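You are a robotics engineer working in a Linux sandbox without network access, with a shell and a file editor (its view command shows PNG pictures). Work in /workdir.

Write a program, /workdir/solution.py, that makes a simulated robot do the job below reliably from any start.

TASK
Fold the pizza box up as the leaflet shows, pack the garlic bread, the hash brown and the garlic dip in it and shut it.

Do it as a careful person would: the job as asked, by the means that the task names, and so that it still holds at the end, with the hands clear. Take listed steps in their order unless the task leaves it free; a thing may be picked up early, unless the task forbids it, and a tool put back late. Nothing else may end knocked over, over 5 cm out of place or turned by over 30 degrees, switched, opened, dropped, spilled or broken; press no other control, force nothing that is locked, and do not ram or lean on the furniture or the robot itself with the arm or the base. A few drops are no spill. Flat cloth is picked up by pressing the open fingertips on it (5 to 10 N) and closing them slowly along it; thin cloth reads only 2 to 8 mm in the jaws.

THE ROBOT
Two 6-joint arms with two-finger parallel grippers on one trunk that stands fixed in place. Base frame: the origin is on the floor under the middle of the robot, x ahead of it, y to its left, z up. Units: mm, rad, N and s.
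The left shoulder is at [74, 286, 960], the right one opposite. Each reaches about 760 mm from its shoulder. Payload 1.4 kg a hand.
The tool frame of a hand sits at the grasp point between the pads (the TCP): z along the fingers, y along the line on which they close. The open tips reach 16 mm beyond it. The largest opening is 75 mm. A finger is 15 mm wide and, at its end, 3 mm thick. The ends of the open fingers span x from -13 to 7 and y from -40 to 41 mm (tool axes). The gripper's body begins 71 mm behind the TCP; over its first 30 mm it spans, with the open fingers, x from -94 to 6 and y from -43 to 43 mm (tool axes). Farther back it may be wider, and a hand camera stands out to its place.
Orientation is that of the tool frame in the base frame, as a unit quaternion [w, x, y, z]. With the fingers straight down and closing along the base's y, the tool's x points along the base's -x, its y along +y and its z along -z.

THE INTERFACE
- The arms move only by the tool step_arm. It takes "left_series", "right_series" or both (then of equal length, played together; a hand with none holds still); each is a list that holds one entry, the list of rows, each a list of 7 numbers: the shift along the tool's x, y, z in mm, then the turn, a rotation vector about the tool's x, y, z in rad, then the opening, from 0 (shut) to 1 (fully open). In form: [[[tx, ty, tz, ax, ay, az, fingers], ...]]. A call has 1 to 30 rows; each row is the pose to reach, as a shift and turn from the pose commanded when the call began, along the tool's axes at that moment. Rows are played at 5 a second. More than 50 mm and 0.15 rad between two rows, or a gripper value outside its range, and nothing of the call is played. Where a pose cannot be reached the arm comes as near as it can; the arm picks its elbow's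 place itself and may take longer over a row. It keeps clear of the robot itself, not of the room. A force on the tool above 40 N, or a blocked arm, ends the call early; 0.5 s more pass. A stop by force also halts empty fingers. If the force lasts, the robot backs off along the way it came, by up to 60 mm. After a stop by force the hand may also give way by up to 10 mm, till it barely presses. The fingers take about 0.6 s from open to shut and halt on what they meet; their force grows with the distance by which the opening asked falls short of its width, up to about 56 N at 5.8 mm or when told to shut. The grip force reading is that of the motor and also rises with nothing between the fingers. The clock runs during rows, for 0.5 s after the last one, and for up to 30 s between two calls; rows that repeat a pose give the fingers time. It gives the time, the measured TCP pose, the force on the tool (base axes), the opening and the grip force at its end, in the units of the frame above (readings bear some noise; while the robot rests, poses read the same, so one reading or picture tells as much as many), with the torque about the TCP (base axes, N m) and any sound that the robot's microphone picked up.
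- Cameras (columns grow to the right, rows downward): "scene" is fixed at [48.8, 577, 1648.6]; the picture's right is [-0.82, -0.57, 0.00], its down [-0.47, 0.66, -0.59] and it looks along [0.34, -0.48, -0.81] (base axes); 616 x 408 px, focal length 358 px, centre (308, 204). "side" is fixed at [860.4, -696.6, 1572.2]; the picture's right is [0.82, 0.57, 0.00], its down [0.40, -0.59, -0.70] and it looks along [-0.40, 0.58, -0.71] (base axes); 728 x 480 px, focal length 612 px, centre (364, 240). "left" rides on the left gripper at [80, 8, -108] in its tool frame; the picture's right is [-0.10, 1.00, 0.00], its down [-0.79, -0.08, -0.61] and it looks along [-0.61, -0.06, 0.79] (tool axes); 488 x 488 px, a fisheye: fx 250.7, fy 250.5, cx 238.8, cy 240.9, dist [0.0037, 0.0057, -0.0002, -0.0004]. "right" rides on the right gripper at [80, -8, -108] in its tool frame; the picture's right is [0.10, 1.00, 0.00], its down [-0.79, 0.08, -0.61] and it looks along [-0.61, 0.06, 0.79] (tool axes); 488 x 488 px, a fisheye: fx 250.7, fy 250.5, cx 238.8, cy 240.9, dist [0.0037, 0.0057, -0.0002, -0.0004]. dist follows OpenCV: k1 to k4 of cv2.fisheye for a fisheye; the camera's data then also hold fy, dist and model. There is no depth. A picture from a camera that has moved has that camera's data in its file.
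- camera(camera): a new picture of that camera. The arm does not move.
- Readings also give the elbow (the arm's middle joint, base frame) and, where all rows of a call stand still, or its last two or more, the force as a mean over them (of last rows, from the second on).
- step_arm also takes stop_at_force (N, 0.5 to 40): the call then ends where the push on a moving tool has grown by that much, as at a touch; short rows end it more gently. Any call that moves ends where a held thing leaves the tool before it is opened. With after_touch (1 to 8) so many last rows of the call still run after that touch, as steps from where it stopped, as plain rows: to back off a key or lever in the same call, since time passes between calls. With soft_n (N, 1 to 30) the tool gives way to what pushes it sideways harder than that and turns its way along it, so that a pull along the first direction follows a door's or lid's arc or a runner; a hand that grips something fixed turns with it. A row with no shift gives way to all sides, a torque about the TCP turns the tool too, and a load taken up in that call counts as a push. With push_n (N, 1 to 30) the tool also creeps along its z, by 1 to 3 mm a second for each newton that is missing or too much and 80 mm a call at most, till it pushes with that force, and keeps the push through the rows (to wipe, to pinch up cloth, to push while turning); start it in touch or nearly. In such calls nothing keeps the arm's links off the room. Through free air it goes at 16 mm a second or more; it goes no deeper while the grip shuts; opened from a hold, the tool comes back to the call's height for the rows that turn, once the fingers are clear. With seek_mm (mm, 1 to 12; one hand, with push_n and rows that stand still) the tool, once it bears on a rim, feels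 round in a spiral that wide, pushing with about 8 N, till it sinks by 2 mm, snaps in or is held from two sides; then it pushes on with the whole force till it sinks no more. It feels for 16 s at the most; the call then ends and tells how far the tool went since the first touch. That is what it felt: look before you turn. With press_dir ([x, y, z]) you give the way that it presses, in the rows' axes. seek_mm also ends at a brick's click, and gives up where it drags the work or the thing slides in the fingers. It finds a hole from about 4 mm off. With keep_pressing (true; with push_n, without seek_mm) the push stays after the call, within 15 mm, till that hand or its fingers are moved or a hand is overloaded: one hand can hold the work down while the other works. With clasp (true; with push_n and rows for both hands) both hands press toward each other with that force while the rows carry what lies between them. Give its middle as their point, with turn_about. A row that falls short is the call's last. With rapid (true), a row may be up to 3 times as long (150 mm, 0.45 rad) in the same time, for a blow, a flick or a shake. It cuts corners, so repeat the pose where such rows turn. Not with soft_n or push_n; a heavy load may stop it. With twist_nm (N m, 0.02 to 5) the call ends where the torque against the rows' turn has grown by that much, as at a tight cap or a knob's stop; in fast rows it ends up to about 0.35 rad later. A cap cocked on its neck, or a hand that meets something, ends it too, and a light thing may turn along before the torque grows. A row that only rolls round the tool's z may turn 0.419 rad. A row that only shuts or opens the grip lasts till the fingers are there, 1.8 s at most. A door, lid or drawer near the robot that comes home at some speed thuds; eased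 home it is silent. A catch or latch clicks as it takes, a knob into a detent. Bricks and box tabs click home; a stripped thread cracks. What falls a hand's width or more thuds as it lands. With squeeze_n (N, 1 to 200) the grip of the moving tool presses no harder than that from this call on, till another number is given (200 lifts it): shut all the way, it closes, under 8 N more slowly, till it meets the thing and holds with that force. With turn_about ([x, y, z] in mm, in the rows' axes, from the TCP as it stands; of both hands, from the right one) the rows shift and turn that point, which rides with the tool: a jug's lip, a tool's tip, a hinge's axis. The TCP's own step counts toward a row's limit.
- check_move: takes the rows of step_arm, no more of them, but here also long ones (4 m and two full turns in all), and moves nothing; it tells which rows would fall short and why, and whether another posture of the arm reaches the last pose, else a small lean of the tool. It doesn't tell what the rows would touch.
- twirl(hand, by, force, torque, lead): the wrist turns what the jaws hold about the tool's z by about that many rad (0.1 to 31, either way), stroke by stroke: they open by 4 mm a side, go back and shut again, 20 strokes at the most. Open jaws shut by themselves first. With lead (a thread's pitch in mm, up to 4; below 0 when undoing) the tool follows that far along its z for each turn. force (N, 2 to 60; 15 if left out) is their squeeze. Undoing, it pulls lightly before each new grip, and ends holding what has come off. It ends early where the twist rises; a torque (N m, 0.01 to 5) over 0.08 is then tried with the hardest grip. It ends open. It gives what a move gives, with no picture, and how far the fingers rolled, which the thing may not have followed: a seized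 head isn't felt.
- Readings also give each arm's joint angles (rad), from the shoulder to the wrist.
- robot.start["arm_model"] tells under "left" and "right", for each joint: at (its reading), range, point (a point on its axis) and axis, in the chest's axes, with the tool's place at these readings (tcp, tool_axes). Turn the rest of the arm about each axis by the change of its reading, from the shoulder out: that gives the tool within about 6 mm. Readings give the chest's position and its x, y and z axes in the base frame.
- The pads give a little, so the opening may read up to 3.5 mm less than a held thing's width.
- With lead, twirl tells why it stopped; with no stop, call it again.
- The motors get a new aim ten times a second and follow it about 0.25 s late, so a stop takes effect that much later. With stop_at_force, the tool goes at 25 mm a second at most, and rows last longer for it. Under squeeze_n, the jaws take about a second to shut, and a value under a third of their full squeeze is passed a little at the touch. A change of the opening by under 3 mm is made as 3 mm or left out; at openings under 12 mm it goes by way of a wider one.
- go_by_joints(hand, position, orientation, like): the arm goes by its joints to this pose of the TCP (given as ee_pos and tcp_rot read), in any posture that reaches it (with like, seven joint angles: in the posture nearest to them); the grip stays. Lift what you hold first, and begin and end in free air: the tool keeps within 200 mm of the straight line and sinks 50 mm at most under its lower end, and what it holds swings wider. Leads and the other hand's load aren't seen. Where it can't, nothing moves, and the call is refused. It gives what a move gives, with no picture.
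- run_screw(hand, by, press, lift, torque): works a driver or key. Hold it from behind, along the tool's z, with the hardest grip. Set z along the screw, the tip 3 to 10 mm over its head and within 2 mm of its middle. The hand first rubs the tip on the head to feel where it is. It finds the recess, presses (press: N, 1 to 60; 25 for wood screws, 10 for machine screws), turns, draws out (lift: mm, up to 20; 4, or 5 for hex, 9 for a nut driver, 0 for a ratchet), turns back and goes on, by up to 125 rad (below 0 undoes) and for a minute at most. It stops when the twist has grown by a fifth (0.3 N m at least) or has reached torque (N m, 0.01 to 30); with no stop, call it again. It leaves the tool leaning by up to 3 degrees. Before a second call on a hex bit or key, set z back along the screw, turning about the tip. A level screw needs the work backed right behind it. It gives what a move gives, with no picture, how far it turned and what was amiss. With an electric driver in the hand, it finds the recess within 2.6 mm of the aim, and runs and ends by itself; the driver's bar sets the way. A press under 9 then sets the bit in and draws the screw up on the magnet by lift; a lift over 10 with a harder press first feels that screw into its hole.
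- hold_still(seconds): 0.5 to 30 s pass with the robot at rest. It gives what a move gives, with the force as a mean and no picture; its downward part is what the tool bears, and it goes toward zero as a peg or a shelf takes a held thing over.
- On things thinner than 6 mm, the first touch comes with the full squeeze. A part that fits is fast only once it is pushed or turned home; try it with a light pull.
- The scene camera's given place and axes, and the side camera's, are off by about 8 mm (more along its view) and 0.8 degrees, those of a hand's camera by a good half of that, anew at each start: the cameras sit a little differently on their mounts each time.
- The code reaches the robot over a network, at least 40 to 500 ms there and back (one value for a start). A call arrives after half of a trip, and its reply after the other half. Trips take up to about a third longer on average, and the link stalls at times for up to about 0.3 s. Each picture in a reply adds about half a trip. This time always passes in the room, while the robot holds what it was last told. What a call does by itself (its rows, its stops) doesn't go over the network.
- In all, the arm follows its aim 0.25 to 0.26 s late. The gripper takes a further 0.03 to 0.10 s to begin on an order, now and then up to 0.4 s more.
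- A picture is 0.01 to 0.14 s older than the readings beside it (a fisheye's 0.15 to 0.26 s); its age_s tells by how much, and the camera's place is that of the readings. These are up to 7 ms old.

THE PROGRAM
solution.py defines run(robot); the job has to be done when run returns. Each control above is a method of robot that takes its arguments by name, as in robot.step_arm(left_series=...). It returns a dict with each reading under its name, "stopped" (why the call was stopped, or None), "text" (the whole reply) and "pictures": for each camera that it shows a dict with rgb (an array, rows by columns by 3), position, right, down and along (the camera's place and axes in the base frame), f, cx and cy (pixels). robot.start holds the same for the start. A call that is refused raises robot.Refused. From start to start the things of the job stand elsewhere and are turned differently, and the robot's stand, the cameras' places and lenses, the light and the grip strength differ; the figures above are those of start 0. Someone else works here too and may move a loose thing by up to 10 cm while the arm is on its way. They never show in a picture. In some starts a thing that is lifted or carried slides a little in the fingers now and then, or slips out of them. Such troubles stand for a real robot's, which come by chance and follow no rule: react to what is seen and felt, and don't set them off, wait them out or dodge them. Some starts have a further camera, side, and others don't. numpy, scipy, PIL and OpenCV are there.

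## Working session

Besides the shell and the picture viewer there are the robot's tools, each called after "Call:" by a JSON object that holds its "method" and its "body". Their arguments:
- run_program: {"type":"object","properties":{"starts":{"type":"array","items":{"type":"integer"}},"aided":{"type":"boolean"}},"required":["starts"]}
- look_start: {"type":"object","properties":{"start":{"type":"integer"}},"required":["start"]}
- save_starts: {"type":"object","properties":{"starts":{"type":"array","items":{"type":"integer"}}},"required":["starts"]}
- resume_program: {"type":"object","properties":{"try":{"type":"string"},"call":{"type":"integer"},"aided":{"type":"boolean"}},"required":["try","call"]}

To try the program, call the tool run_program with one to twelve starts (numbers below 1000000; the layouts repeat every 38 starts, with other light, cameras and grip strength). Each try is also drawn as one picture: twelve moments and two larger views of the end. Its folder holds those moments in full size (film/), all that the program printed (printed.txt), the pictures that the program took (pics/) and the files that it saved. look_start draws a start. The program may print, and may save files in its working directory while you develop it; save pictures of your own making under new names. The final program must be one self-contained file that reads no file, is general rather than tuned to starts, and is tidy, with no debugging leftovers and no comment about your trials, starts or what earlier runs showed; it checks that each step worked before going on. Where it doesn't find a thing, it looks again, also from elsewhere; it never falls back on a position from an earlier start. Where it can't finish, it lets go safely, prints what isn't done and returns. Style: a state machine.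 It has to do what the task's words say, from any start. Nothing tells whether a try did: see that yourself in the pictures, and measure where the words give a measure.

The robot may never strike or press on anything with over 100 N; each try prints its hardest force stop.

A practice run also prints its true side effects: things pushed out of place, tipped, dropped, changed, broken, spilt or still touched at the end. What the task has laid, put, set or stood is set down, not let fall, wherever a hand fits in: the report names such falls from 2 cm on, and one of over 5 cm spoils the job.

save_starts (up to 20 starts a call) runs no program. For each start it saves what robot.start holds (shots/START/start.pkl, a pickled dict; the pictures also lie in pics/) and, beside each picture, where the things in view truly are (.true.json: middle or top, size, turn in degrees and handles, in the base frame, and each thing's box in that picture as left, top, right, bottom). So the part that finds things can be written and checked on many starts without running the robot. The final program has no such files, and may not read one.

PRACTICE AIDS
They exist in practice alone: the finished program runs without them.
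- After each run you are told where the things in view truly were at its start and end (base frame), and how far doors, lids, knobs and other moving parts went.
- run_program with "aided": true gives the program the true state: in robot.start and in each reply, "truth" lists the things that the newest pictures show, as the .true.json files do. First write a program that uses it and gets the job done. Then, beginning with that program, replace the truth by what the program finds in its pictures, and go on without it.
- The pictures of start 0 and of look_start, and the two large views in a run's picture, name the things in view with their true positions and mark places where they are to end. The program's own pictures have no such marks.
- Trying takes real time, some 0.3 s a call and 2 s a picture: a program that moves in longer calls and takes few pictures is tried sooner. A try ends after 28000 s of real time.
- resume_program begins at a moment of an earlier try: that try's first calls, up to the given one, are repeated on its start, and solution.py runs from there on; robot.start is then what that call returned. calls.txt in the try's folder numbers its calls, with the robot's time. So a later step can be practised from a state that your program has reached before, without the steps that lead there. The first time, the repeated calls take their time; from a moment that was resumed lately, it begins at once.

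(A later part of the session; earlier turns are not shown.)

Call:
{"method": "run_program", "body": {"starts": [1001,1012,1023,1034,1045,1056,1067,1078,1089,1100,1111,1122], "aided": false}}

```text
start 1001: the program ran to its end; ended at 945 s after 317 calls; force stops 0; side effects: none; picture: runs/078_start1001/film.png
truly, at the start (base frame, mm): pizza box middle [487.0, 83.0, 741.0], turned -1.0 degrees; garlic bread middle [406.0, -301.0, 760.0], turned 93.0 degrees; pizza box inside top [487.0, 85.0, 743.0], turned -1.0 degrees; hash brown middle [496.0, -313.0, 759.0], turned 83.0 degrees; garlic dip middle [579.0, -295.0, 764.0], turned 101.0 degrees; pizza box left side middle [361.0, 85.0, 741.0], turned to 0.0 degrees (shut 90.0, open 0.0); pizza box left back ear middle [363.0, 216.0, 741.0], turned to 0.0 degrees (shut 90.0, open 0.0); pizza box left front ear middle [359.0, -47.0, 741.0], turned to -0.0 degrees (shut 90.0, open 0.0); pizza box back wall middle [489.0, 214.0, 741.0], turned to -0.0 degrees (shut 90.0, open 0.0); pizza box front wall middle [484.0, -48.0, 741.0], turned to -0.0 degrees (shut 90.0, open 0.0); pizza box wall top middle [484.0, -75.0, 741.0], turned to 0.0 degrees (shut 90.0, open 0.0); pizza box inner wall middle [483.0, -102.0, 741.0], turned to 0.0 degrees (shut 90.0, open 0.0); pizza box left lid wing middle [375.0, 345.0, 741.0], turned to 0.0 degrees (shut 90.0, open 0.0); pizza box right side middle [612.0, 81.0, 741.0], turned to 0.0 degrees (shut 90.0, open 0.0); pizza box lid middle [491.0, 339.0, 741.0], turned to 0.0 degrees (shut 90.0, open 0.0); pizza box right back ear middle [614.0, 211.0, 741.0], turned to 0.0 degrees (shut 90.0, open 0.0)
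truly, at the end (base frame, mm): pizza box middle [370.0, 116.0, 741.0], turned -16.0 degrees; garlic bread middle [410.0, 107.0, 753.0], turned -105.0 degrees; pizza box inside top [370.0, 118.0, 743.0], turned -16.0 degrees; hash brown middle [342.0, 171.0, 752.0], turned 75.0 degrees; garlic dip middle [318.0, 87.0, 757.0], turned -165.0 degrees; pizza box left back ear middle [326.0, 236.0, 766.0], turned to 89.4 degrees (shut 90.0, open 0.0); order board middle [491.0, -303.0, 745.0], turned 89.0 degrees; pizza box back wall middle [399.0, 220.0, 766.0], turned to 87.5 degrees (shut 90.0, open 0.0); pizza box left lid wing middle [278.0, 147.0, 767.0], turned to 92.0 degrees (shut 90.0, open 0.0); pizza box left side middle [272.0, 144.0, 766.0], turned to 89.7 degrees (shut 90.0, open 0.0); pizza box right back ear middle [470.0, 196.0, 766.0], turned to 89.4 degrees (shut 90.0, open 0.0); pizza box lid middle [372.0, 123.0, 786.0], turned to 94.4 degrees (shut 90.0, open 0.0)
truly, parts that move: pizza box left side turns from 90 (shut) to 0 (open) degrees: 0 at the start, -0.1 to 133.7 on the way, 89.7 at the end; pizza box left back ear turns from 90 (shut) to 0 (open) degrees: 0 at the start, -0.2 to 148.3 on the way, 89.4 at the end; pizza box left front ear turns from 90 (shut) to 0 (open) degrees: -0 at the start, -0 to 149.5 on the way, 89.6 at the end; pizza box back wall turns from 90 (shut) to 0 (open) degrees: -0 at the start, -0.7 to 89.6 on the way, 87.5 at the end; pizza box front wall turns from 90 (shut) to 0 (open) degrees: -0 at the start, -1.5 to 90.5 on the way, 89.4 at the end; pizza box wall top turns from 90 (shut) to 0 (open) degrees: 0 at the start, 0 to 97.4 on the way, 93.4 at the end; pizza box inner wall turns from 90 (shut) to 0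 (open) degrees: 0 at the start, 0 to 110.5 on the way, 85.8 at the end; pizza box left lid wing turns from 90 (shut) to 0 (open) degrees: 0 at the start, -0.3 to 154.4 on the way, 92 at the end
The box is folded, packed and shut.

start 1012: the program ran to its end; ended at 948 s after 333 calls; force stops 0; side effects: none; picture: runs/078_start1012/film.png
truly, at the start (base frame, mm): pizza box middle [325.0, 222.0, 741.0], turned 1.0 degrees; garlic bread middle [385.0, -100.0, 760.0], turned -4.0 degrees; pizza box inside top [325.0, 224.0, 743.0], turned 1.0 degrees; hash brown middle [363.0, -188.0, 759.0], turned -14.0 degrees; garlic dip middle [371.0, -273.0, 764.0], turned 4.0 degrees; pizza box right side middle [450.0, 224.0, 741.0], turned to 0.0 degrees (shut 90.0, open 0.0); order board middle [373.0, -184.0, 745.0], turned -8.0 degrees; pizza box front wall middle [326.0, 92.0, 741.0], turned to -0.0 degrees (shut 90.0, open 0.0); pizza box inner wall middle [327.0, 37.0, 741.0], turned to 0.0 degrees (shut 90.0, open 0.0); pizza box right front ear middle [452.0, 91.0, 741.0], turned to -0.0 degrees (shut 90.0, open 0.0); pizza box wall top middle [327.0, 64.0, 741.0], turned to 0.0 degrees (shut 90.0, open 0.0); pizza box back wall middle [323.0, 353.0, 741.0], turned to -0.0 degrees (shut 90.0, open 0.0); pizza box right back ear middle [448.0, 354.0, 741.0], turned to 0.0 degrees (shut 90.0, open 0.0); pizza box left side middle [199.0, 221.0, 741.0], turned to 0.0 degrees (shut 90.0, open 0.0); pizza box left front ear middle [201.0, 88.0, 741.0], turned to -0.0 degrees (shut 90.0, open 0.0); pizza box left back ear middle [197.0, 351.0, 741.0], turned to 0.0 degrees (shut 90.0, open 0.0)
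truly, at the end (base frame, mm): pizza box middle [364.0, 116.0, 741.0], turned -16.0 degrees; garlic bread middle [405.0, 107.0, 753.0], turned 74.0 degrees; pizza box inside top [365.0, 117.0, 743.0], turned -16.0 degrees; hash brown middle [337.0, 173.0, 752.0], turned 74.0 degrees; garlic dip middle [314.0, 87.0, 757.0], turned 99.0 degrees; pizza box left back ear middle [321.0, 236.0, 766.0], turned to 89.4 degrees (shut 90.0, open 0.0); order board middle [373.0, -184.0, 745.0], turned -8.0 degrees; pizza box back wall middle [394.0, 219.0, 766.0], turned to 87.5 degrees (shut 90.0, open 0.0); pizza box left lid wing middle [273.0, 146.0, 767.0], turned to 91.7 degrees (shut 90.0, open 0.0); pizza box left side middle [266.0, 144.0, 766.0], turned to 89.7 degrees (shut 90.0, open 0.0); pizza box right back ear middle [464.0, 195.0, 766.0], turned to 89.4 degrees (shut 90.0, open 0.0); pizza box lid middle [366.0, 123.0, 786.0], turned to 94.4 degrees (shut 90.0, open 0.0)
truly, parts that move: pizza box right side turns from 90 (shut) to 0 (open) degrees: 0 at the start, -0.2 to 149.8 on the way, 89.7 at the end; pizza box front wall turns from 90 (shut) to 0 (open) degrees: -0 at the start, -1.8 to 90.5 on the way, 89.4 at the end; pizza box inner wall turns from 90 (shut) to 0 (open) degrees: 0 at the start, 0 to 110.7 on the way, 86 at the end; pizza box right front ear turns from 90 (shut) to 0 (open) degrees: -0 at the start, -36.2 to 143.8 on the way, 89.6 at the end; pizza box wall top turns from 90 (shut) to 0 (open) degrees: 0 at the start, 0 to 97.9 on the way, 93.2 at the end; pizza box back wall turns from 90 (shut) to 0 (open) degrees: -0 at the start, -0.3 to 89.3 on the way, 87.5 at the end; pizza box right back ear turns from 90 (shut) to 0 (open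) degrees: 0 at the start, -36.7 to 146.8 on the way, 89.4 at the end; pizza box left side turns from 90 (shut) to 0 (open) degrees: 0 at the start, 0 to 133.5 on the way, 89.7 at the end
The box is folded, packed and shut.

start 1023: the program ran to its end; ended at 1011 s after 351 calls; force stops 0; side effects: none; picture: runs/078_start1023/film.png
truly, at the start (base frame, mm): pizza box middle [405.0, 235.0, 741.0], turned -11.0 degrees; garlic bread middle [444.0, -226.0, 760.0], turned -170.0 degrees; pizza box inside top [406.0, 237.0, 743.0], turned -11.0 degrees; hash brown middle [444.0, -136.0, 759.0], turned -180.0 degrees; garlic dip middle [415.0, -56.0, 764.0], turned -162.0 degrees; pizza box left front ear middle [257.0, 129.0, 741.0], turned to -0.0 degrees (shut 90.0, open 0.0); pizza box left side middle [282.0, 259.0, 741.0], turned to 0.0 degrees (shut 90.0, open 0.0); pizza box front wall middle [380.0, 107.0, 741.0], turned to -0.0 degrees (shut 90.0, open 0.0); pizza box wall top middle [375.0, 80.0, 741.0], turned to 0.0 degrees (shut 90.0, open 0.0); pizza box inner wall middle [370.0, 53.0, 741.0], turned to 0.0 degrees (shut 90.0, open 0.0); pizza box right front ear middle [503.0, 81.0, 741.0], turned to -0.0 degrees (shut 90.0, open 0.0); pizza box left back ear middle [307.0, 387.0, 741.0], turned to 0.0 degrees (shut 90.0, open 0.0); pizza box right side middle [529.0, 211.0, 741.0], turned to 0.0 degrees (shut 90.0, open 0.0); pizza box back wall middle [431.0, 363.0, 741.0], turned to -0.0 degrees (shut 90.0, open 0.0); pizza box right back ear middle [554.0, 339.0, 741.0], turned to 0.0 degrees (shut 90.0, open 0.0); order board middle [435.0, -142.0, 745.0], turned -174.0 degrees
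truly, at the end (base frame, mm): pizza box middle [408.0, 174.0, 741.0], turned 0.0 degrees; garlic bread middle [445.0, 171.0, 753.0], turned -104.0 degrees; pizza box inside top [408.0, 176.0, 743.0], turned 0.0 degrees; hash brown middle [366.0, 223.0, 752.0], turned -105.0 degrees; garlic dip middle [365.0, 135.0, 757.0], turned -51.0 degrees; pizza box left back ear middle [333.0, 278.0, 766.0], turned to 89.4 degrees (shut 90.0, open 0.0); pizza box back wall middle [407.0, 282.0, 766.0], turned to 87.5 degrees (shut 90.0, open 0.0); pizza box right back ear middle [482.0, 278.0, 765.0], turned to 89.4 degrees (shut 90.0, open 0.0); pizza box left lid wing middle [311.0, 178.0, 767.0], turned to 91.2 degrees (shut 90.0, open 0.0); pizza box left side middle [306.0, 174.0, 766.0], turned to 89.9 degrees (shut 90.0, open 0.0); pizza box lid middle [408.0, 182.0, 786.0], turned to 94.4 degrees (shut 90.0, open 0.0); order board middle [435.0, -142.0, 745.0], turned -174.0 degrees
truly, parts that move: pizza box left front ear turns from 90 (shut) to 0 (open) degrees: -0 at the start, -0 to 149.9 on the way, 89.6 at the end; pizza box left side turns from 90 (shut) to 0 (open) degrees: 0 at the start, 0 to 133.5 on the way, 89.9 at the end; pizza box front wall turns from 90 (shut) to 0 (open) degrees: -0 at the start, -1.6 to 90.5 on the way, 89.4 at the end; pizza box wall top turns from 90 (shut) to 0 (open) degrees: 0 at the start, 0 to 102.3 on the way, 93.5 at the end; pizza box inner wall turns from 90 (shut) to 0 (open) degrees: 0 at the start, -1.1 to 111.2 on the way, 85.6 at the end; pizza box right front ear turns from 90 (shut) to 0 (open) degrees: -0 at the start, -36 to 146.5 on the way, 89.6 at the end; pizza box left back ear turns from 90 (shut)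 to 0 (open) degrees: 0 at the start, 0 to 148.2 on the way, 89.4 at the end; pizza box right side turns from 90 (shut) to 0 (open) degrees: 0 at the start, -0.1 to 149.7 on the way, 90.3 at the end
pack the garlic bread: the right arm stopped: stopped in row 20 (right hand): the held thing left the tool; the commanded pose is now the measured one
The box is folded, packed and shut.

start 1034: the program ran to its end; ended at 1018 s after 352 calls; force stops 0; side effects: none; picture: runs/078_start1034/film.png
truly, at the start (base frame, mm): pizza box middle [325.0, 158.0, 741.0], turned 28.0 degrees; garlic bread middle [404.0, -220.0, 760.0], turned -21.0 degrees; pizza box inside top [325.0, 159.0, 743.0], turned 28.0 degrees; hash brown middle [358.0, -298.0, 759.0], turned -31.0 degrees; garlic dip middle [341.0, -382.0, 764.0], turned -13.0 degrees; pizza box left front ear middle [276.0, -18.0, 741.0], turned to 0.0 degrees (shut 90.0, open 0.0); order board middle [369.0, -298.0, 745.0], turned -25.0 degrees; pizza box left side middle [214.0, 99.0, 741.0], turned to 0.0 degrees (shut 90.0, open 0.0); pizza box front wall middle [387.0, 42.0, 741.0], turned to -0.0 degrees (shut 90.0, open 0.0); pizza box wall top middle [399.0, 18.0, 741.0], turned to 0.0 degrees (shut 90.0, open 0.0); pizza box inner wall middle [412.0, -6.0, 741.0], turned to 0.0 degrees (shut 90.0, open 0.0); pizza box left back ear middle [154.0, 214.0, 741.0], turned to 0.0 degrees (shut 90.0, open 0.0); pizza box right front ear middle [498.0, 100.0, 741.0], turned to -0.0 degrees (shut 90.0, open 0.0); pizza box back wall middle [264.0, 273.0, 741.0], turned to -0.0 degrees (shut 90.0, open 0.0); pizza box right side middle [436.0, 217.0, 741.0], turned to 0.0 degrees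 (shut 90.0, open 0.0); pizza box right back ear middle [375.0, 332.0, 741.0], turned to 0.0 degrees (shut 90.0, open 0.0)
truly, at the end (base frame, mm): pizza box middle [381.0, 122.0, 741.0], turned -7.0 degrees; garlic bread middle [425.0, 117.0, 753.0], turned 83.0 degrees; pizza box inside top [382.0, 124.0, 743.0], turned -7.0 degrees; hash brown middle [346.0, 172.0, 752.0], turned 83.0 degrees; garlic dip middle [336.0, 85.0, 757.0], turned 90.0 degrees; order board middle [369.0, -298.0, 745.0], turned -25.0 degrees; pizza box left back ear middle [319.0, 233.0, 765.0], turned to 89.5 degrees (shut 90.0, open 0.0); pizza box back wall middle [394.0, 229.0, 766.0], turned to 88.0 degrees (shut 90.0, open 0.0); pizza box left lid wing middle [286.0, 137.0, 767.0], turned to 91.8 degrees (shut 90.0, open 0.0); pizza box right back ear middle [467.0, 216.0, 765.0], turned to 89.5 degrees (shut 90.0, open 0.0); pizza box left side middle [281.0, 134.0, 766.0], turned to 90.1 degrees (shut 90.0, open 0.0); pizza box lid middle [382.0, 129.0, 786.0], turned to 93.8 degrees (shut 90.0, open 0.0)
truly, parts that move: pizza box left front ear turns from 90 (shut) to 0 (open) degrees: 0 at the start, 0 to 149.4 on the way, 89.6 at the end; pizza box left side turns from 90 (shut) to 0 (open) degrees: 0 at the start, -0.1 to 134.4 on the way, 90.1 at the end; pizza box front wall turns from 90 (shut) to 0 (open) degrees: -0 at the start, -0.8 to 90.5 on the way, 89.4 at the end; pizza box wall top turns from 90 (shut) to 0 (open) degrees: 0 at the start, 0 to 100 on the way, 93.3 at the end; pizza box inner wall turns from 90 (shut) to 0 (open) degrees: 0 at the start, 0 to 111.7 on the way, 85.8 at the end; pizza box left back ear turns from 90 (shut) to 0 (open) degrees: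 0 at the start, -0.3 to 147.6 on the way, 89.5 at the end; pizza box right front ear turns from 90 (shut) to 0 (open) degrees: -0 at the start, -36.9 to 139.9 on the way, 89.6 at the end; pizza box back wall turns from 90 (shut) to 0 (open) degrees: -0 at the start, -0.6 to 89.9 on the way, 88 at the end
pack the garlic bread: the garlic bread has moved
The box is folded, packed and shut.

start 1045: the program ran to its end; ended at 902 s after 325 calls; force stops 0; side effects: none; picture: runs/078_start1045/film.png
truly, at the start (base frame, mm): pizza box middle [425.0, 228.0, 741.0], turned -4.0 degrees; garlic bread middle [444.0, -143.0, 760.0], turned 80.0 degrees; pizza box inside top [425.0, 229.0, 743.0], turned -4.0 degrees; hash brown middle [529.0, -175.0, 759.0], turned 70.0 degrees; garlic dip middle [614.0, -175.0, 764.0], turned 88.0 degrees; pizza box left front ear middle [290.0, 105.0, 742.0], turned to 0.0 degrees (shut 90.0, open 0.0); pizza box front wall middle [415.0, 97.0, 741.0], turned to 0.0 degrees (shut 90.0, open 0.0); pizza box left side middle [299.0, 237.0, 741.0], turned to 0.0 degrees (shut 90.0, open 0.0); pizza box wall top middle [413.0, 70.0, 741.0], turned to 0.0 degrees (shut 90.0, open 0.0); pizza box inner wall middle [411.0, 43.0, 741.0], turned to 0.0 degrees (shut 90.0, open 0.0); pizza box right front ear middle [540.0, 86.0, 742.0], turned to -0.0 degrees (shut 90.0, open 0.0); pizza box left back ear middle [309.0, 367.0, 742.0], turned to 0.0 degrees (shut 90.0, open 0.0); pizza box right side middle [550.0, 218.0, 742.0], turned to 0.0 degrees (shut 90.0, open 0.0); pizza box back wall middle [434.0, 358.0, 741.0], turned to 0.0 degrees (shut 90.0, open 0.0); pizza box right back ear middle [559.0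, 348.0, 742.0], turned to 0.0 degrees (shut 90.0, open 0.0); order board middle [526.0, -164.0, 745.0], turned 76.0 degrees
truly, at the end (base frame, mm): pizza box middle [368.0, 144.0, 741.0], turned -15.0 degrees; garlic bread middle [410.0, 137.0, 753.0], turned 74.0 degrees; pizza box inside top [368.0, 146.0, 743.0], turned -15.0 degrees; hash brown middle [337.0, 197.0, 752.0], turned 73.0 degrees; garlic dip middle [317.0, 116.0, 757.0], turned -178.0 degrees; pizza box left back ear middle [323.0, 264.0, 766.0], turned to 89.4 degrees (shut 90.0, open 0.0); pizza box back wall middle [396.0, 248.0, 766.0], turned to 87.5 degrees (shut 90.0, open 0.0); pizza box left lid wing middle [276.0, 174.0, 767.0], turned to 92.0 degrees (shut 90.0, open 0.0); pizza box left side middle [270.0, 171.0, 766.0], turned to 89.7 degrees (shut 90.0, open 0.0); pizza box right back ear middle [467.0, 224.0, 766.0], turned to 89.4 degrees (shut 90.0, open 0.0); pizza box lid middle [370.0, 151.0, 786.0], turned to 94.4 degrees (shut 90.0, open 0.0); order board middle [526.0, -164.0, 745.0], turned 76.0 degrees
truly, parts that move: pizza box left front ear turns from 90 (shut) to 0 (open) degrees: 0 at the start, 0 to 148.9 on the way, 89.6 at the end; pizza box front wall turns from 90 (shut) to 0 (open) degrees: 0 at the start, -2.5 to 90.6 on the way, 89.4 at the end; pizza box left side turns from 90 (shut) to 0 (open) degrees: 0 at the start, -0.1 to 132.5 on the way, 89.7 at the end; pizza box wall top turns from 90 (shut) to 0 (open) degrees: 0 at the start, 0 to 103.2 on the way, 94.5 at the end; pizza box inner wall turns from 90 (shut) to 0 (open) degrees: 0 at the start, -1.2 to 109.8 on the way, 84.6 at the end; pizza box right front ear turns from 90 (shut) to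 0 (open) degrees: -0 at the start, -36.6 to 147.1 on the way, 89.6 at the end; pizza box left back ear turns from 90 (shut) to 0 (open) degrees: 0 at the start, -0.3 to 149 on the way, 89.4 at the end; pizza box right side turns from 90 (shut) to 0 (open) degrees: 0 at the start, -0.1 to 149.9 on the way, 89.7 at the end
The box is folded, packed and shut.

start 1056: the program ran to its end; ended at 990 s after 326 calls; force stops 0; side effects: none; picture: runs/078_start1056/film.png
truly, at the start (base frame, mm): pizza box middle [380.0, 109.0, 741.0], turned -30.0 degrees; garlic bread middle [495.0, -252.0, 760.0], turned -56.0 degrees; pizza box inside top [381.0, 111.0, 743.0], turned -30.0 degrees; hash brown middle [412.0, -289.0, 759.0], turned -66.0 degrees; garlic dip middle [351.0, -348.0, 764.0], turned -48.0 degrees; pizza box left front ear middle [205.0, 57.0, 741.0], turned to -0.0 degrees (shut 90.0, open 0.0); pizza box front wall middle [315.0, -4.0, 741.0], turned to -0.0 degrees (shut 90.0, open 0.0); pizza box wall top middle [301.0, -28.0, 741.0], turned to -0.0 degrees (shut 90.0, open 0.0); pizza box left side middle [271.0, 172.0, 741.0], turned to 0.0 degrees (shut 90.0, open 0.0); pizza box inner wall middle [287.0, -51.0, 741.0], turned to 0.0 degrees (shut 90.0, open 0.0); order board middle [422.0, -295.0, 745.0], turned -60.0 degrees; pizza box right front ear middle [422.0, -68.0, 741.0], turned to -0.0 degrees (shut 90.0, open 0.0); pizza box right side middle [489.0, 46.0, 741.0], turned to 0.0 degrees (shut 90.0, open 0.0); pizza box left back ear middle [337.0, 285.0, 741.0], turned to 0.0 degrees (shut 90.0, open 0.0); pizza box back wall middle [446.0, 222.0, 741.0], turned to -0.0 degrees (shut 90.0, open 0.0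); pizza box right back ear middle [554.0, 159.0, 741.0], turned to 0.0 degrees (shut 90.0, open 0.0)
truly, at the end (base frame, mm): pizza box middle [375.0, 143.0, 741.0], turned -16.0 degrees; garlic bread middle [416.0, 135.0, 753.0], turned 74.0 degrees; pizza box inside top [375.0, 144.0, 743.0], turned -16.0 degrees; hash brown middle [346.0, 199.0, 752.0], turned 75.0 degrees; garlic dip middle [323.0, 117.0, 757.0], turned 48.0 degrees; order board middle [422.0, -295.0, 745.0], turned -60.0 degrees; pizza box left back ear middle [331.0, 262.0, 765.0], turned to 89.4 degrees (shut 90.0, open 0.0); pizza box back wall middle [404.0, 246.0, 766.0], turned to 87.5 degrees (shut 90.0, open 0.0); pizza box left lid wing middle [283.0, 173.0, 767.0], turned to 91.9 degrees (shut 90.0, open 0.0); pizza box left side middle [277.0, 170.0, 766.0], turned to 90.2 degrees (shut 90.0, open 0.0); pizza box right back ear middle [475.0, 222.0, 766.0], turned to 89.4 degrees (shut 90.0, open 0.0); pizza box lid middle [377.0, 150.0, 786.0], turned to 94.3 degrees (shut 90.0, open 0.0)
truly, parts that move: pizza box left front ear turns from 90 (shut) to 0 (open) degrees: -0 at the start, -0 to 149.1 on the way, 89.6 at the end; pizza box front wall turns from 90 (shut) to 0 (open) degrees: -0 at the start, -1.5 to 90.5 on the way, 89.4 at the end; pizza box wall top turns from 90 (shut) to 0 (open) degrees: -0 at the start, -0 to 97.2 on the way, 92.8 at the end; pizza box left side turns from 90 (shut) to 0 (open) degrees: 0 at the start, -0.1 to 133.8 on the way, 90.2 at the end; pizza box inner wall turns from 90 (shut) to 0 (open) degrees: 0 at the start, -0.1 to 112 on the way, 86.4 at the end; pizza box right front ear turns from 90 (shut) to 0 (open) degrees: -0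 at the start, -36.2 to 147.3 on the way, 89.6 at the end; pizza box right side turns from 90 (shut) to 0 (open) degrees: 0 at the start, -0.2 to 149.8 on the way, 89.6 at the end; pizza box left back ear turns from 90 (shut) to 0 (open) degrees: 0 at the start, -0.3 to 149.5 on the way, 89.4 at the end
pack the garlic bread: the garlic bread has moved
The box is folded, packed and shut.

start 1067: the program ran to its end; ended at 793 s after 305 calls; force stops 0; side effects: order box right dust is still touched; picture: runs/078_start1067/film.png
truly, at the start (base frame, mm): pizza box middle [490.0, 150.0, 741.0], turned 30.0 degrees; garlic bread middle [703.0, -275.0, 760.0], turned -115.0 degrees; pizza box inside top [489.0, 152.0, 743.0], turned 30.0 degrees; hash brown middle [629.0, -223.0, 759.0], turned -125.0 degrees; garlic dip middle [546.0, -201.0, 764.0], turned -107.0 degrees; pizza box left side middle [381.0, 88.0, 741.0], turned to 0.0 degrees (shut 90.0, open 0.0); pizza box left back ear middle [316.0, 202.0, 741.0], turned to 0.0 degrees (shut 90.0, open 0.0); pizza box left front ear middle [446.0, -27.0, 741.0], turned to -0.0 degrees (shut 90.0, open 0.0); pizza box back wall middle [425.0, 264.0, 741.0], turned to -0.0 degrees (shut 90.0, open 0.0); pizza box front wall middle [554.0, 37.0, 741.0], turned to -0.0 degrees (shut 90.0, open 0.0); pizza box left lid wing middle [261.0, 319.0, 741.0], turned to 0.0 degrees (shut 90.0, open 0.0); pizza box wall top middle [568.0, 13.0, 741.0], turned to 0.0 degrees (shut 90.0, open 0.0); pizza box inner wall middle [581.0, -11.0, 741.0], turned to 0.0 degrees (shut 90.0, open 0.0); pizza box lid middle [363.0, 373.0, 741.0], turned to 0.0 degrees (shut 90.0, open 0.0); pizza box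 right side middle [599.0, 212.0, 741.0], turned to 0.0 degrees (shut 90.0, open 0.0); pizza box right back ear middle [535.0, 326.0, 741.0], turned to 0.0 degrees (shut 90.0, open 0.0)
truly, at the end (base frame, mm): pizza box middle [404.0, 225.0, 741.0], turned 148.0 degrees; garlic bread middle [703.0, -275.0, 760.0], turned -115.0 degrees; pizza box inside top [403.0, 224.0, 743.0], turned 148.0 degrees; hash brown middle [629.0, -223.0, 759.0], turned -125.0 degrees; garlic dip middle [546.0, -201.0, 764.0], turned -107.0 degrees; pizza box right front ear middle [397.0, 351.0, 766.0], turned to 89.6 degrees (shut 90.0, open 0.0); pizza box right side middle [318.0, 279.0, 766.0], turned to 89.8 degrees (shut 90.0, open 0.0); pizza box wall top middle [459.0, 313.0, 789.0], turned to 94.5 degrees (shut 90.0, open 0.0); pizza box front wall middle [461.0, 316.0, 766.0], turned to 89.4 degrees (shut 90.0, open 0.0); pizza box inner wall middle [457.0, 310.0, 765.0], turned to 84.6 degrees (shut 90.0, open 0.0); pizza box lid flap middle [239.0, -39.0, 918.0], turned to 0.5 degrees (shut 90.0, open 0.0); pizza box right back ear middle [285.0, 176.0, 766.0], turned to 85.9 degrees (shut 90.0, open 0.0); pizza box left front ear middle [520.0, 275.0, 765.0], turned to 89.6 degrees (shut 90.0, open 0.0); pizza box right lid wing middle [188.0, 98.0, 841.0], turned to 1.1 degrees (shut 90.0, open 0.0); pizza box left lid wing middle [384.0, -25.0, 841.0], turned to 0.9 degrees (shut 90.0, open 0.0); pizza box back wall middle [338.0, 119.0, 757.0], turned to 40.5 degrees (shut 90.0, open 0.0)
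truly, parts that move: pizza box left side turns from 90 (shut) to 0 (open) degrees: 0 at the start, -0.1 to 133.6 on the way, 90.6 at the end; pizza box left back ear turns from 90 (shut) to 0 (open) degrees: 0 at the start, -0.7 to 148.9 on the way, 87.5 at the end; pizza box left front ear turns from 90 (shut) to 0 (open) degrees: -0 at the start, -0 to 149.2 on the way, 89.6 at the end; pizza box back wall turns from 90 (shut) to 0 (open) degrees: -0 at the start, -0.6 to 85.9 on the way, 40.5 at the end; pizza box front wall turns from 90 (shut) to 0 (open) degrees: -0 at the start, -2.2 to 90.5 on the way, 89.4 at the end; pizza box left lid wing turns from 90 (shut) to 0 (open) degrees: 0 at the start, 0 to 1.5 on the way, 0.9 at the end; pizza box wall top turns from 90 (shut) to 0 (open) degrees: 0 at the start, 0 to 97.4 on the way, 94.5 at the end; pizza box inner wall turns from 90 (shut) to 0 (open) degrees: 0 at the start, 0 to 110.1 on the way, 84.6 at the end
fold the first wing: the box is not seen where it was
fold the first wing: the box is not seen where it was
fold the first wing: the box is not seen where it was
fold the first wing: the box is not seen where it was
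fold the first wing: the box is not seen where it was
Giving up: cannot fold the first wing.  Not done: fold the first wing, fold the second wing, put the box down, fold the flap, set the box ready, pack the garlic bread, pack the hash brown, pack the garlic dip, shut the lid.

start 1078: the program ran to its end; ended at 916 s after 347 calls; force stops 0; side effects: none; picture: runs/078_start1078/film.png
truly, at the start (base frame, mm): pizza box middle [472.0, 236.0, 741.0], turned -19.0 degrees; garlic bread middle [550.0, -222.0, 760.0], turned -162.0 degrees; pizza box inside top [472.0, 238.0, 743.0], turned -19.0 degrees; hash brown middle [539.0, -133.0, 759.0], turned -172.0 degrees; garlic dip middle [499.0, -57.0, 764.0], turned -154.0 degrees; pizza box left front ear middle [309.0, 152.0, 741.0], turned to 0.0 degrees (shut 90.0, open 0.0); pizza box left side middle [353.0, 277.0, 741.0], turned to 0.0 degrees (shut 90.0, open 0.0); pizza box front wall middle [429.0, 113.0, 741.0], turned to -0.0 degrees (shut 90.0, open 0.0); pizza box wall top middle [420.0, 87.0, 741.0], turned to 0.0 degrees (shut 90.0, open 0.0); pizza box inner wall middle [411.0, 61.0, 741.0], turned to 0.0 degrees (shut 90.0, open 0.0); pizza box left back ear middle [396.0, 400.0, 741.0], turned to 0.0 degrees (shut 90.0, open 0.0); pizza box back wall middle [514.0, 360.0, 741.0], turned to -0.0 degrees (shut 90.0, open 0.0); pizza box right front ear middle [547.0, 70.0, 741.0], turned to -0.0 degrees (shut 90.0, open 0.0); pizza box right side middle [590.0, 195.0, 741.0], turned to 0.0 degrees (shut 90.0, open 0.0)
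truly, at the end (base frame, mm): pizza box middle [391.0, 143.0, 741.0], turned -6.0 degrees; garlic bread middle [432.0, 143.0, 753.0], turned -112.0 degrees; pizza box inside top [391.0, 144.0, 743.0], turned -6.0 degrees; hash brown middle [352.0, 192.0, 752.0], turned -95.0 degrees; garlic dip middle [345.0, 112.0, 757.0], turned -50.0 degrees; pizza box left back ear middle [328.0, 254.0, 765.0], turned to 89.4 degrees (shut 90.0, open 0.0); pizza box back wall middle [403.0, 250.0, 766.0], turned to 87.5 degrees (shut 90.0, open 0.0); pizza box left lid wing middle [295.0, 158.0, 767.0], turned to 90.8 degrees (shut 90.0, open 0.0); pizza box left side middle [290.0, 154.0, 766.0], turned to 90.1 degrees (shut 90.0, open 0.0); pizza box right back ear middle [476.0, 237.0, 766.0], turned to 89.4 degrees (shut 90.0, open 0.0); pizza box lid middle [391.0, 150.0, 786.0], turned to 94.4 degrees (shut 90.0, open 0.0)
truly, parts that move: pizza box left front ear turns from 90 (shut) to 0 (open) degrees: 0 at the start, 0 to 150.1 on the way, 89.6 at the end; pizza box left side turns from 90 (shut) to 0 (open) degrees: 0 at the start, -0.1 to 132.3 on the way, 90.1 at the end; pizza box front wall turns from 90 (shut) to 0 (open) degrees: -0 at the start, -2.6 to 90.5 on the way, 89.4 at the end; pizza box wall top turns from 90 (shut) to 0 (open) degrees: 0 at the start, 0 to 97.6 on the way, 93.3 at the end; pizza box inner wall turns from 90 (shut) to 0 (open) degrees: 0 at the start, 0 to 109.9 on the way, 85.9 at the end; pizza box left back ear turns from 90 (shut) to 0 (open) degrees: 0 at the start, -0.2 to 148.9 on the way, 89.4 at the end; pizza box back wall turns from 90 (shut) to 0 (open) degrees: -0 at the start, -0.6 to 89.5 on the way, 87.5 at the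 end; pizza box right front ear turns from 90 (shut) to 0 (open) degrees: -0 at the start, -37.4 to 146.5 on the way, 89.6 at the end
pack the garlic bread: the right arm stopped: stopped in row 7 (right hand): the held thing left the tool; the commanded pose is now the measured one
The box is folded, packed and shut.

start 1089: the program ran to its end; ended at 842 s after 313 calls; force stops 0; side effects: none; picture: runs/078_start1089/film.png
truly, at the start (base frame, mm): pizza box middle [431.0, 259.0, 741.0], turned 29.0 degrees; garlic bread middle [504.0, -70.0, 760.0], turned 15.0 degrees; pizza box inside top [430.0, 260.0, 743.0], turned 29.0 degrees; hash brown middle [512.0, -160.0, 759.0], turned 5.0 degrees; garlic dip middle [548.0, -237.0, 764.0], turned 23.0 degrees; pizza box left side middle [322.0, 197.0, 741.0], turned to 0.0 degrees (shut 90.0, open 0.0); pizza box left front ear middle [387.0, 82.0, 741.0], turned to 0.0 degrees (shut 90.0, open 0.0); pizza box left back ear middle [258.0, 310.0, 741.0], turned to 0.0 degrees (shut 90.0, open 0.0); pizza box front wall middle [495.0, 145.0, 741.0], turned to -0.0 degrees (shut 90.0, open 0.0); pizza box wall top middle [509.0, 121.0, 741.0], turned to 0.0 degrees (shut 90.0, open 0.0); pizza box inner wall middle [522.0, 98.0, 741.0], turned to 0.0 degrees (shut 90.0, open 0.0); pizza box back wall middle [367.0, 373.0, 741.0], turned to -0.0 degrees (shut 90.0, open 0.0); pizza box left lid wing middle [202.0, 428.0, 741.0], turned to 0.0 degrees (shut 90.0, open 0.0); pizza box right side middle [540.0, 321.0, 741.0], turned to 0.0 degrees (shut 90.0, open 0.0); pizza box right front ear middle [605.0, 205.0, 741.0], turned to -0.0 degrees (shut 90.0, open 0.0); pizza box lid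 middle [305.0, 482.0, 741.0], turned to 0.0 degrees (shut 90.0, open 0.0)
truly, at the end (base frame, mm): pizza box middle [386.0, 146.0, 741.0], turned -7.0 degrees; garlic bread middle [428.0, 141.0, 753.0], turned 83.0 degrees; pizza box inside top [386.0, 147.0, 743.0], turned -7.0 degrees; hash brown middle [351.0, 192.0, 752.0], turned 81.0 degrees; garlic dip middle [341.0, 107.0, 757.0], turned 126.0 degrees; pizza box left back ear middle [325.0, 258.0, 765.0], turned to 89.4 degrees (shut 90.0, open 0.0); pizza box back wall middle [400.0, 252.0, 766.0], turned to 87.4 degrees (shut 90.0, open 0.0); pizza box left lid wing middle [291.0, 162.0, 770.0], turned to 92.0 degrees (shut 90.0, open 0.0); pizza box left side middle [285.0, 159.0, 766.0], turned to 90.3 degrees (shut 90.0, open 0.0); pizza box right back ear middle [473.0, 239.0, 766.0], turned to 89.4 degrees (shut 90.0, open 0.0); pizza box lid middle [387.0, 153.0, 789.0], turned to 92.8 degrees (shut 90.0, open 0.0); order board middle [521.0, -153.0, 745.0], turned 11.0 degrees
truly, parts that move: pizza box left side turns from 90 (shut) to 0 (open) degrees: 0 at the start, -0.1 to 134 on the way, 90.3 at the end; pizza box left front ear turns from 90 (shut) to 0 (open) degrees: 0 at the start, 0 to 148.6 on the way, 89.6 at the end; pizza box left back ear turns from 90 (shut) to 0 (open) degrees: 0 at the start, -0.5 to 148.4 on the way, 89.4 at the end; pizza box front wall turns from 90 (shut) to 0 (open) degrees: -0 at the start, -1.6 to 90.5 on the way, 89.4 at the end; pizza box wall top turns from 90 (shut) to 0 (open) degrees: 0 at the start, 0 to 96.9 on the way, 93.1 at the end; pizza box inner wall turns from 90 (shut) to 0 (open) degrees: 0 at the start, 0 to 110.6 on the way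, 86 at the end; pizza box back wall turns from 90 (shut) to 0 (open) degrees: -0 at the start, -0.5 to 89.7 on the way, 87.4 at the end; pizza box left lid wing turns from 90 (shut) to 0 (open) degrees: 0 at the start, -0.1 to 154.4 on the way, 92 at the end
The box is folded, packed and shut.

start 1100: the program ran to its end; ended at 904 s after 340 calls; force stops 0; side effects: none; picture: runs/078_start1100/film.png
truly, at the start (base frame, mm): pizza box middle [475.0, 244.0, 741.0], turned 7.0 degrees; garlic bread middle [599.0, -79.0, 760.0], turned -37.0 degrees; pizza box inside top [475.0, 246.0, 743.0], turned 7.0 degrees; hash brown middle [533.0, -141.0, 759.0], turned -47.0 degrees; garlic dip middle [494.0, -217.0, 764.0], turned -29.0 degrees; pizza box left side middle [350.0, 229.0, 741.0], turned to 0.0 degrees (shut 90.0, open 0.0); pizza box left front ear middle [366.0, 97.0, 741.0], turned to -0.0 degrees (shut 90.0, open 0.0); pizza box left back ear middle [335.0, 358.0, 741.0], turned to 0.0 degrees (shut 90.0, open 0.0); pizza box front wall middle [491.0, 114.0, 741.0], turned to -0.0 degrees (shut 90.0, open 0.0); pizza box wall top middle [494.0, 87.0, 741.0], turned to 0.0 degrees (shut 90.0, open 0.0); pizza box inner wall middle [497.0, 60.0, 741.0], turned to 0.0 degrees (shut 90.0, open 0.0); pizza box back wall middle [459.0, 374.0, 741.0], turned to -0.0 degrees (shut 90.0, open 0.0); pizza box right side middle [600.0, 259.0, 741.0], turned to 0.0 degrees (shut 90.0, open 0.0); pizza box right front ear middle [615.0, 127.0, 741.0], turned to 0.0 degrees (shut 90.0, open 0.0); pizza box left lid wing middle [329.0, 488.0, 741.0], turned to 0.0 degrees (shut 90.0, open 0.0); pizza box lid middle [444.0, 498.0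, 741.0], turned to 0.0 degrees (shut 90.0, open 0.0)
truly, at the end (base frame, mm): pizza box middle [362.0, 116.0, 741.0], turned -16.0 degrees; garlic bread middle [407.0, 106.0, 753.0], turned 59.0 degrees; pizza box inside top [363.0, 118.0, 743.0], turned -16.0 degrees; hash brown middle [335.0, 173.0, 752.0], turned 75.0 degrees; garlic dip middle [310.0, 91.0, 757.0], turned 65.0 degrees; pizza box left back ear middle [319.0, 236.0, 765.0], turned to 89.4 degrees (shut 90.0, open 0.0); pizza box back wall middle [392.0, 220.0, 766.0], turned to 87.5 degrees (shut 90.0, open 0.0); pizza box left lid wing middle [271.0, 147.0, 767.0], turned to 91.5 degrees (shut 90.0, open 0.0); pizza box left side middle [265.0, 144.0, 766.0], turned to 90.0 degrees (shut 90.0, open 0.0); pizza box right back ear middle [462.0, 196.0, 766.0], turned to 89.4 degrees (shut 90.0, open 0.0); pizza box lid middle [364.0, 123.0, 786.0], turned to 94.4 degrees (shut 90.0, open 0.0)
truly, parts that move: pizza box left side turns from 90 (shut) to 0 (open) degrees: 0 at the start, -0.1 to 133 on the way, 90 at the end; pizza box left front ear turns from 90 (shut) to 0 (open) degrees: -0 at the start, -0 to 149.5 on the way, 89.6 at the end; pizza box left back ear turns from 90 (shut) to 0 (open) degrees: 0 at the start, -3.3 to 148.3 on the way, 89.4 at the end; pizza box front wall turns from 90 (shut) to 0 (open) degrees: -0 at the start, -14.1 to 90.5 on the way, 89.4 at the end; pizza box wall top turns from 90 (shut) to 0 (open) degrees: 0 at the start, 0 to 97.6 on the way, 93.3 at the end; pizza box inner wall turns from 90 (shut) to 0 (open) degrees: 0 at the start, 0 to 110.5 on the way, 85.8 at the end; pizza box back wall turns from 90 (shut) to 0 (open) degrees: -0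 at the start, -0.3 to 89.1 on the way, 87.5 at the end; pizza box right side turns from 90 (shut) to 0 (open) degrees: 0 at the start, -0.1 to 149.4 on the way, 89.6 at the end
The box is folded, packed and shut.

start 1111: the program ran to its end; ended at 1072 s after 347 calls; force stops 0; side effects: none; picture: runs/078_start1111/film.png
truly, at the start (base frame, mm): pizza box middle [438.0, 238.0, 741.0], turned 33.0 degrees; garlic bread middle [419.0, -239.0, 760.0], turned 163.0 degrees; pizza box inside top [437.0, 239.0, 743.0], turned 33.0 degrees; hash brown middle [461.0, -158.0, 759.0], turned 153.0 degrees; garlic dip middle [472.0, -74.0, 764.0], turned 171.0 degrees; pizza box left side middle [333.0, 168.0, 741.0], turned to 0.0 degrees (shut 90.0, open 0.0); pizza box left front ear middle [406.0, 58.0, 741.0], turned to 0.0 degrees (shut 90.0, open 0.0); pizza box left back ear middle [262.0, 277.0, 741.0], turned to 0.0 degrees (shut 90.0, open 0.0); pizza box front wall middle [510.0, 128.0, 741.0], turned to -0.0 degrees (shut 90.0, open 0.0); pizza box wall top middle [525.0, 106.0, 741.0], turned to 0.0 degrees (shut 90.0, open 0.0); pizza box back wall middle [366.0, 347.0, 741.0], turned to -0.0 degrees (shut 90.0, open 0.0); pizza box inner wall middle [540.0, 83.0, 741.0], turned to 0.0 degrees (shut 90.0, open 0.0); pizza box left lid wing middle [198.0, 391.0, 741.0], turned to 0.0 degrees (shut 90.0, open 0.0); pizza box right side middle [543.0, 307.0, 741.0], turned to 0.0 degrees (shut 90.0, open 0.0); pizza box right front ear middle [616.0, 196.0, 741.0], turned to -0.0 degrees (shut 90.0, open 0.0); pizza box lid middle [297.0, 452.0, 741.0], turned to -0.0 degrees (shut 90.0, open 0.0)
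truly, at the end (base frame, mm): pizza box middle [385.0, 173.0, 741.0], turned -7.0 degrees; garlic bread middle [429.0, 170.0, 753.0], turned -111.0 degrees; pizza box inside top [385.0, 175.0, 743.0], turned -7.0 degrees; hash brown middle [350.0, 220.0, 752.0], turned -95.0 degrees; garlic dip middle [339.0, 140.0, 757.0], turned -86.0 degrees; pizza box left back ear middle [324.0, 285.0, 765.0], turned to 89.4 degrees (shut 90.0, open 0.0); pizza box back wall middle [398.0, 280.0, 766.0], turned to 87.5 degrees (shut 90.0, open 0.0); pizza box left lid wing middle [290.0, 189.0, 767.0], turned to 91.7 degrees (shut 90.0, open 0.0); pizza box left side middle [284.0, 185.0, 766.0], turned to 89.9 degrees (shut 90.0, open 0.0); pizza box right back ear middle [472.0, 266.0, 766.0], turned to 89.4 degrees (shut 90.0, open 0.0); pizza box lid middle [386.0, 180.0, 786.0], turned to 94.4 degrees (shut 90.0, open 0.0); order board middle [450.0, -159.0, 745.0], turned 159.0 degrees
truly, parts that move: pizza box left side turns from 90 (shut) to 0 (open) degrees: 0 at the start, -0.1 to 133.7 on the way, 89.9 at the end; pizza box left front ear turns from 90 (shut) to 0 (open) degrees: 0 at the start, 0 to 148.7 on the way, 89.6 at the end; pizza box left back ear turns from 90 (shut) to 0 (open) degrees: 0 at the start, -0.5 to 148.7 on the way, 89.4 at the end; pizza box front wall turns from 90 (shut) to 0 (open) degrees: -0 at the start, -1.9 to 90.5 on the way, 89.4 at the end; pizza box wall top turns from 90 (shut) to 0 (open) degrees: 0 at the start, 0 to 98.1 on the way, 92.4 at the end; pizza box back wall turns from 90 (shut) to 0 (open) degrees: -0 at the start, -0.4 to 89.9 on the way, 87.5 at the end; pizza box inner wall turns from 90 (shut) to 0 (open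) degrees: 0 at the start, 0 to 110.7 on the way, 86.8 at the end; pizza box left lid wing turns from 90 (shut) to 0 (open) degrees: 0 at the start, -0.1 to 153.9 on the way, 91.7 at the end
The box is folded, packed and shut.

start 1122: the program ran to its end; ended at 867 s after 324 calls; force stops 0; side effects: none; picture: runs/078_start1122/film.png
truly, at the start (base frame, mm): pizza box middle [421.0, 121.0, 741.0], turned -10.0 degrees; garlic bread middle [442.0, -304.0, 760.0], turned 119.0 degrees; pizza box inside top [421.0, 123.0, 743.0], turned -10.0 degrees; hash brown middle [528.0, -275.0, 759.0], turned 109.0 degrees; garlic dip middle [594.0, -221.0, 764.0], turned 127.0 degrees; pizza box left side middle [297.0, 142.0, 741.0], turned to 0.0 degrees (shut 90.0, open 0.0); pizza box left front ear middle [275.0, 11.0, 741.0], turned to -0.0 degrees (shut 90.0, open 0.0); pizza box front wall middle [399.0, -8.0, 741.0], turned to -0.0 degrees (shut 90.0, open 0.0); pizza box wall top middle [394.0, -35.0, 741.0], turned to 0.0 degrees (shut 90.0, open 0.0); pizza box inner wall middle [390.0, -62.0, 741.0], turned to 0.0 degrees (shut 90.0, open 0.0); pizza box left back ear middle [319.0, 270.0, 741.0], turned to 0.0 degrees (shut 90.0, open 0.0); pizza box back wall middle [443.0, 250.0, 741.0], turned to -0.0 degrees (shut 90.0, open 0.0); pizza box right side middle [545.0, 100.0, 741.0], turned to 0.0 degrees (shut 90.0, open 0.0); pizza box right front ear middle [522.0, -31.0, 741.0], turned to -0.0 degrees (shut 90.0, open 0.0); pizza box right back ear middle [566.0, 228.0, 741.0], turned to 0.0 degrees (shut 90.0, open 0.0); pizza box left lid wing middle [350.0, 396.0, 741.0], turned to 0.0 degrees (shut 90.0, open 0.0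)
truly, at the end (base frame, mm): pizza box middle [377.0, 145.0, 741.0], turned -16.0 degrees; garlic bread middle [417.0, 132.0, 753.0], turned -120.0 degrees; pizza box inside top [378.0, 146.0, 743.0], turned -16.0 degrees; hash brown middle [350.0, 201.0, 752.0], turned -108.0 degrees; garlic dip middle [326.0, 118.0, 757.0], turned -138.0 degrees; pizza box left back ear middle [334.0, 265.0, 765.0], turned to 89.4 degrees (shut 90.0, open 0.0); pizza box back wall middle [407.0, 248.0, 766.0], turned to 87.5 degrees (shut 90.0, open 0.0); pizza box left lid wing middle [286.0, 176.0, 767.0], turned to 91.3 degrees (shut 90.0, open 0.0); order board middle [519.0, -268.0, 745.0], turned 115.0 degrees; pizza box left side middle [280.0, 173.0, 766.0], turned to 89.9 degrees (shut 90.0, open 0.0); pizza box lid middle [379.0, 151.0, 786.0], turned to 94.4 degrees (shut 90.0, open 0.0); pizza box right back ear middle [478.0, 223.0, 766.0], turned to 89.4 degrees (shut 90.0, open 0.0)
truly, parts that move: pizza box left side turns from 90 (shut) to 0 (open) degrees: 0 at the start, -0.1 to 133.8 on the way, 89.9 at the end; pizza box left front ear turns from 90 (shut) to 0 (open) degrees: -0 at the start, -0 to 148.9 on the way, 89.6 at the end; pizza box front wall turns from 90 (shut) to 0 (open) degrees: -0 at the start, -1.8 to 90.5 on the way, 89.4 at the end; pizza box wall top turns from 90 (shut) to 0 (open) degrees: 0 at the start, 0 to 97.5 on the way, 94.4 at the end; pizza box inner wall turns from 90 (shut) to 0 (open) degrees: 0 at the start, 0 to 110.3 on the way, 84.7 at the end; pizza box left back ear turns from 90 (shut) to 0 (open) degrees: 0 at the start, -0.6 to 148.9 on the way, 89.4 at the end; pizza box back wall turns from 90 (shut) to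 0 (open) degrees: -0 at the start, -0.3 to 90.1 on the way, 87.5 at the end; pizza box right side turns from 90 (shut) to 0 (open) degrees: 0 at the start, -0.1 to 149.6 on the way, 89.7 at the end
The box is folded, packed and shut.
```

View /workdir/runs/078_start1067/film.png

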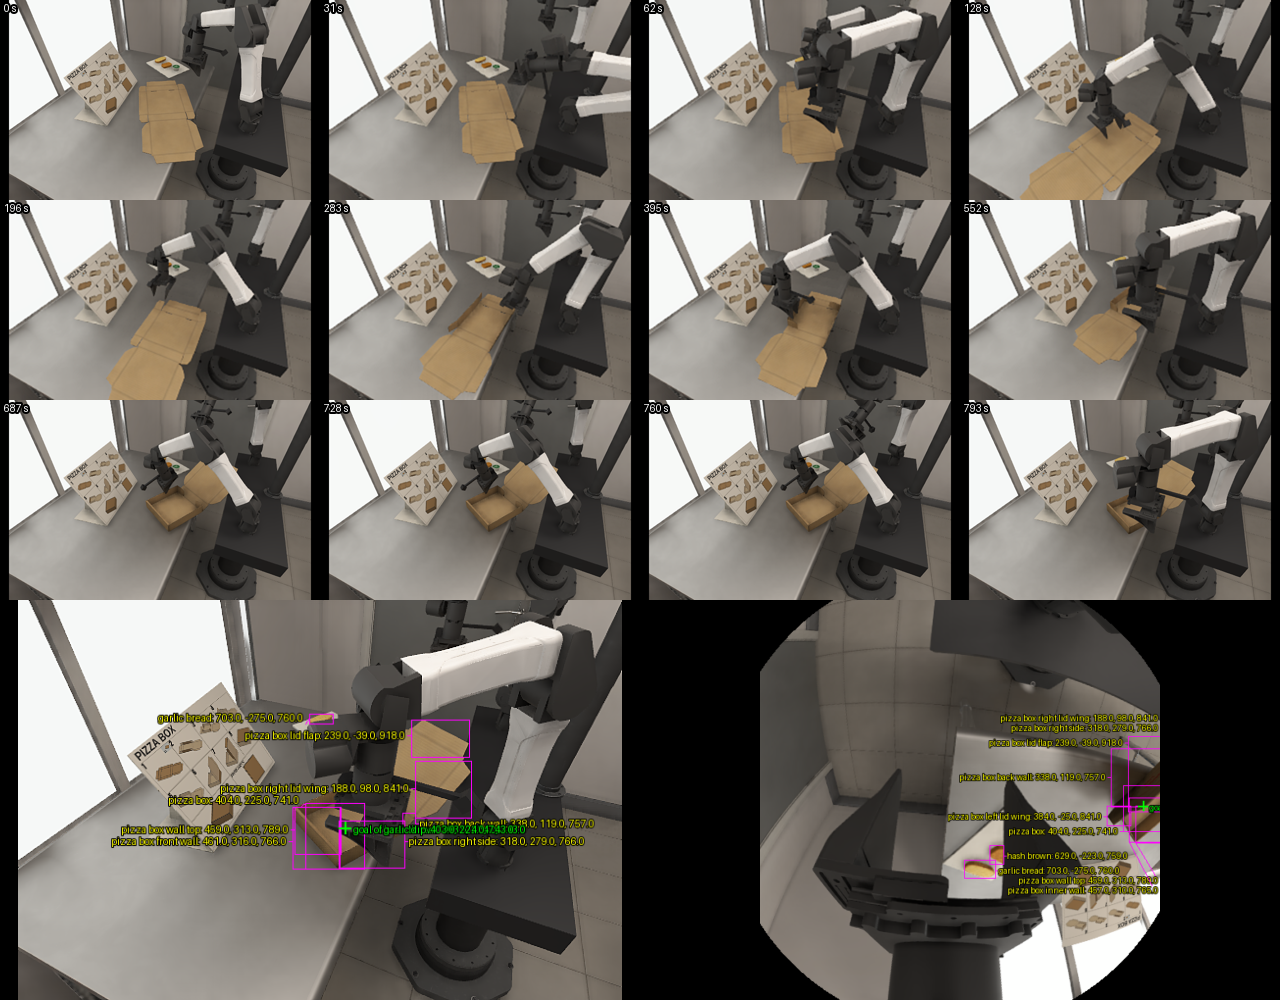

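```bash
cd /workdir && ls runs/078_start1067 runs/078_start1067/film; ls runs/078_start1067/pics | grep png | tail -40 | tr '\n' ' '; tail -75 runs/078_start1067/calls.txt | cut -c1-110
```

```text
runs/078_start1067:
calls.txt
film
film.png
pics
printed.txt
solution.py

runs/078_start1067/film:
00_0s.png
01_31s.png
02_62s.png
03_128s.png
04_196s.png
05_283s.png
06_395s.png
07_552s.png
08_687s.png
09_728s.png
10_760s.png
11_793s.png
201_left.png 205_left.png 208_left.png 212_left.png 217_right.png 226_right.png 231_right.png 238_right.png 242_left.png 245_left.png 250_left.png 255_right.png 266_right.png 270_left.png 277_left.png 280_left.png 286_left.png 290_left.png 296_left.png 299_left.png 306_right.png 307_scene.png 311_right.png 312_scene.png 315_right.png 316_scene.png 320_right.png 321_scene.png 324_right.png 325_scene.png 329_right.png 330_scene.png 333_right.png 334_scene.png 338_right.png 339_scene.png 342_right.png 343_scene.png 347_right.png 348_scene.png 231 615.3 s step_arm
232 616.5 s hold_still
233 616.7 s camera
234 621.6 s step_arm
235 622.9 s hold_still
236 623.0 s camera
237 627.3 s step_arm
238 631.0 s step_arm
239 636.6 s hold_still
240 641.2 s step_arm
241 642.4 s hold_still
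242 642.6 s camera
243 647.5 s step_arm
244 648.8 s hold_still
245 648.9 s camera
246 651.9 s step_arm
247 653.4 s step_arm
248 657.0 s hold_still
249 658.7 s step_arm
250 660.0 s hold_still
251 660.1 s camera
252 667.1 s step_arm
253 668.4 s hold_still
254 668.5 s camera
255 672.1 s step_arm
256 679.3 s step_arm
257 681.4 s step_arm
258 684.1 s step_arm
259 685.4 s hold_still
260 685.5 s camera
261 687.2 s camera
262 691.5 s step_arm
263 695.8 s step_arm
264 697.1 s hold_still
265 697.2 s camera
266 698.7 s camera
267 704.4 s step_arm
268 705.7 s hold_still
269 705.8 s camera
270 707.5 s camera
271 712.1 s step_arm
272 716.3 s step_arm
273 717.6 s hold_still
274 717.7 s camera
275 719.3 s camera
276 725.4 s step_arm
277 726.6 s hold_still
278 726.8 s camera
279 728.0 s camera
280 732.3 s step_arm
281 736.6 s step_arm
282 737.9 s hold_still
283 738.0 s camera
284 739.5 s camera
285 745.1 s step_arm
286 746.4 s hold_still
287 746.5 s camera
288 748.1 s camera
289 752.4 s step_arm
290 756.5 s step_arm
291 757.8 s hold_still
292 758.0 s camera
293 759.6 s camera
294 765.4 s step_arm
295 766.7 s hold_still
296 766.8 s camera
297 768.3 s camera
298 772.8 s step_arm
299 777.0 s step_arm
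300 778.2 s hold_still
301 778.4 s camera
302 779.9 s camera
303 786.5 s step_arm
304 789.0 s step_arm
305 793.1 s step_arm
```

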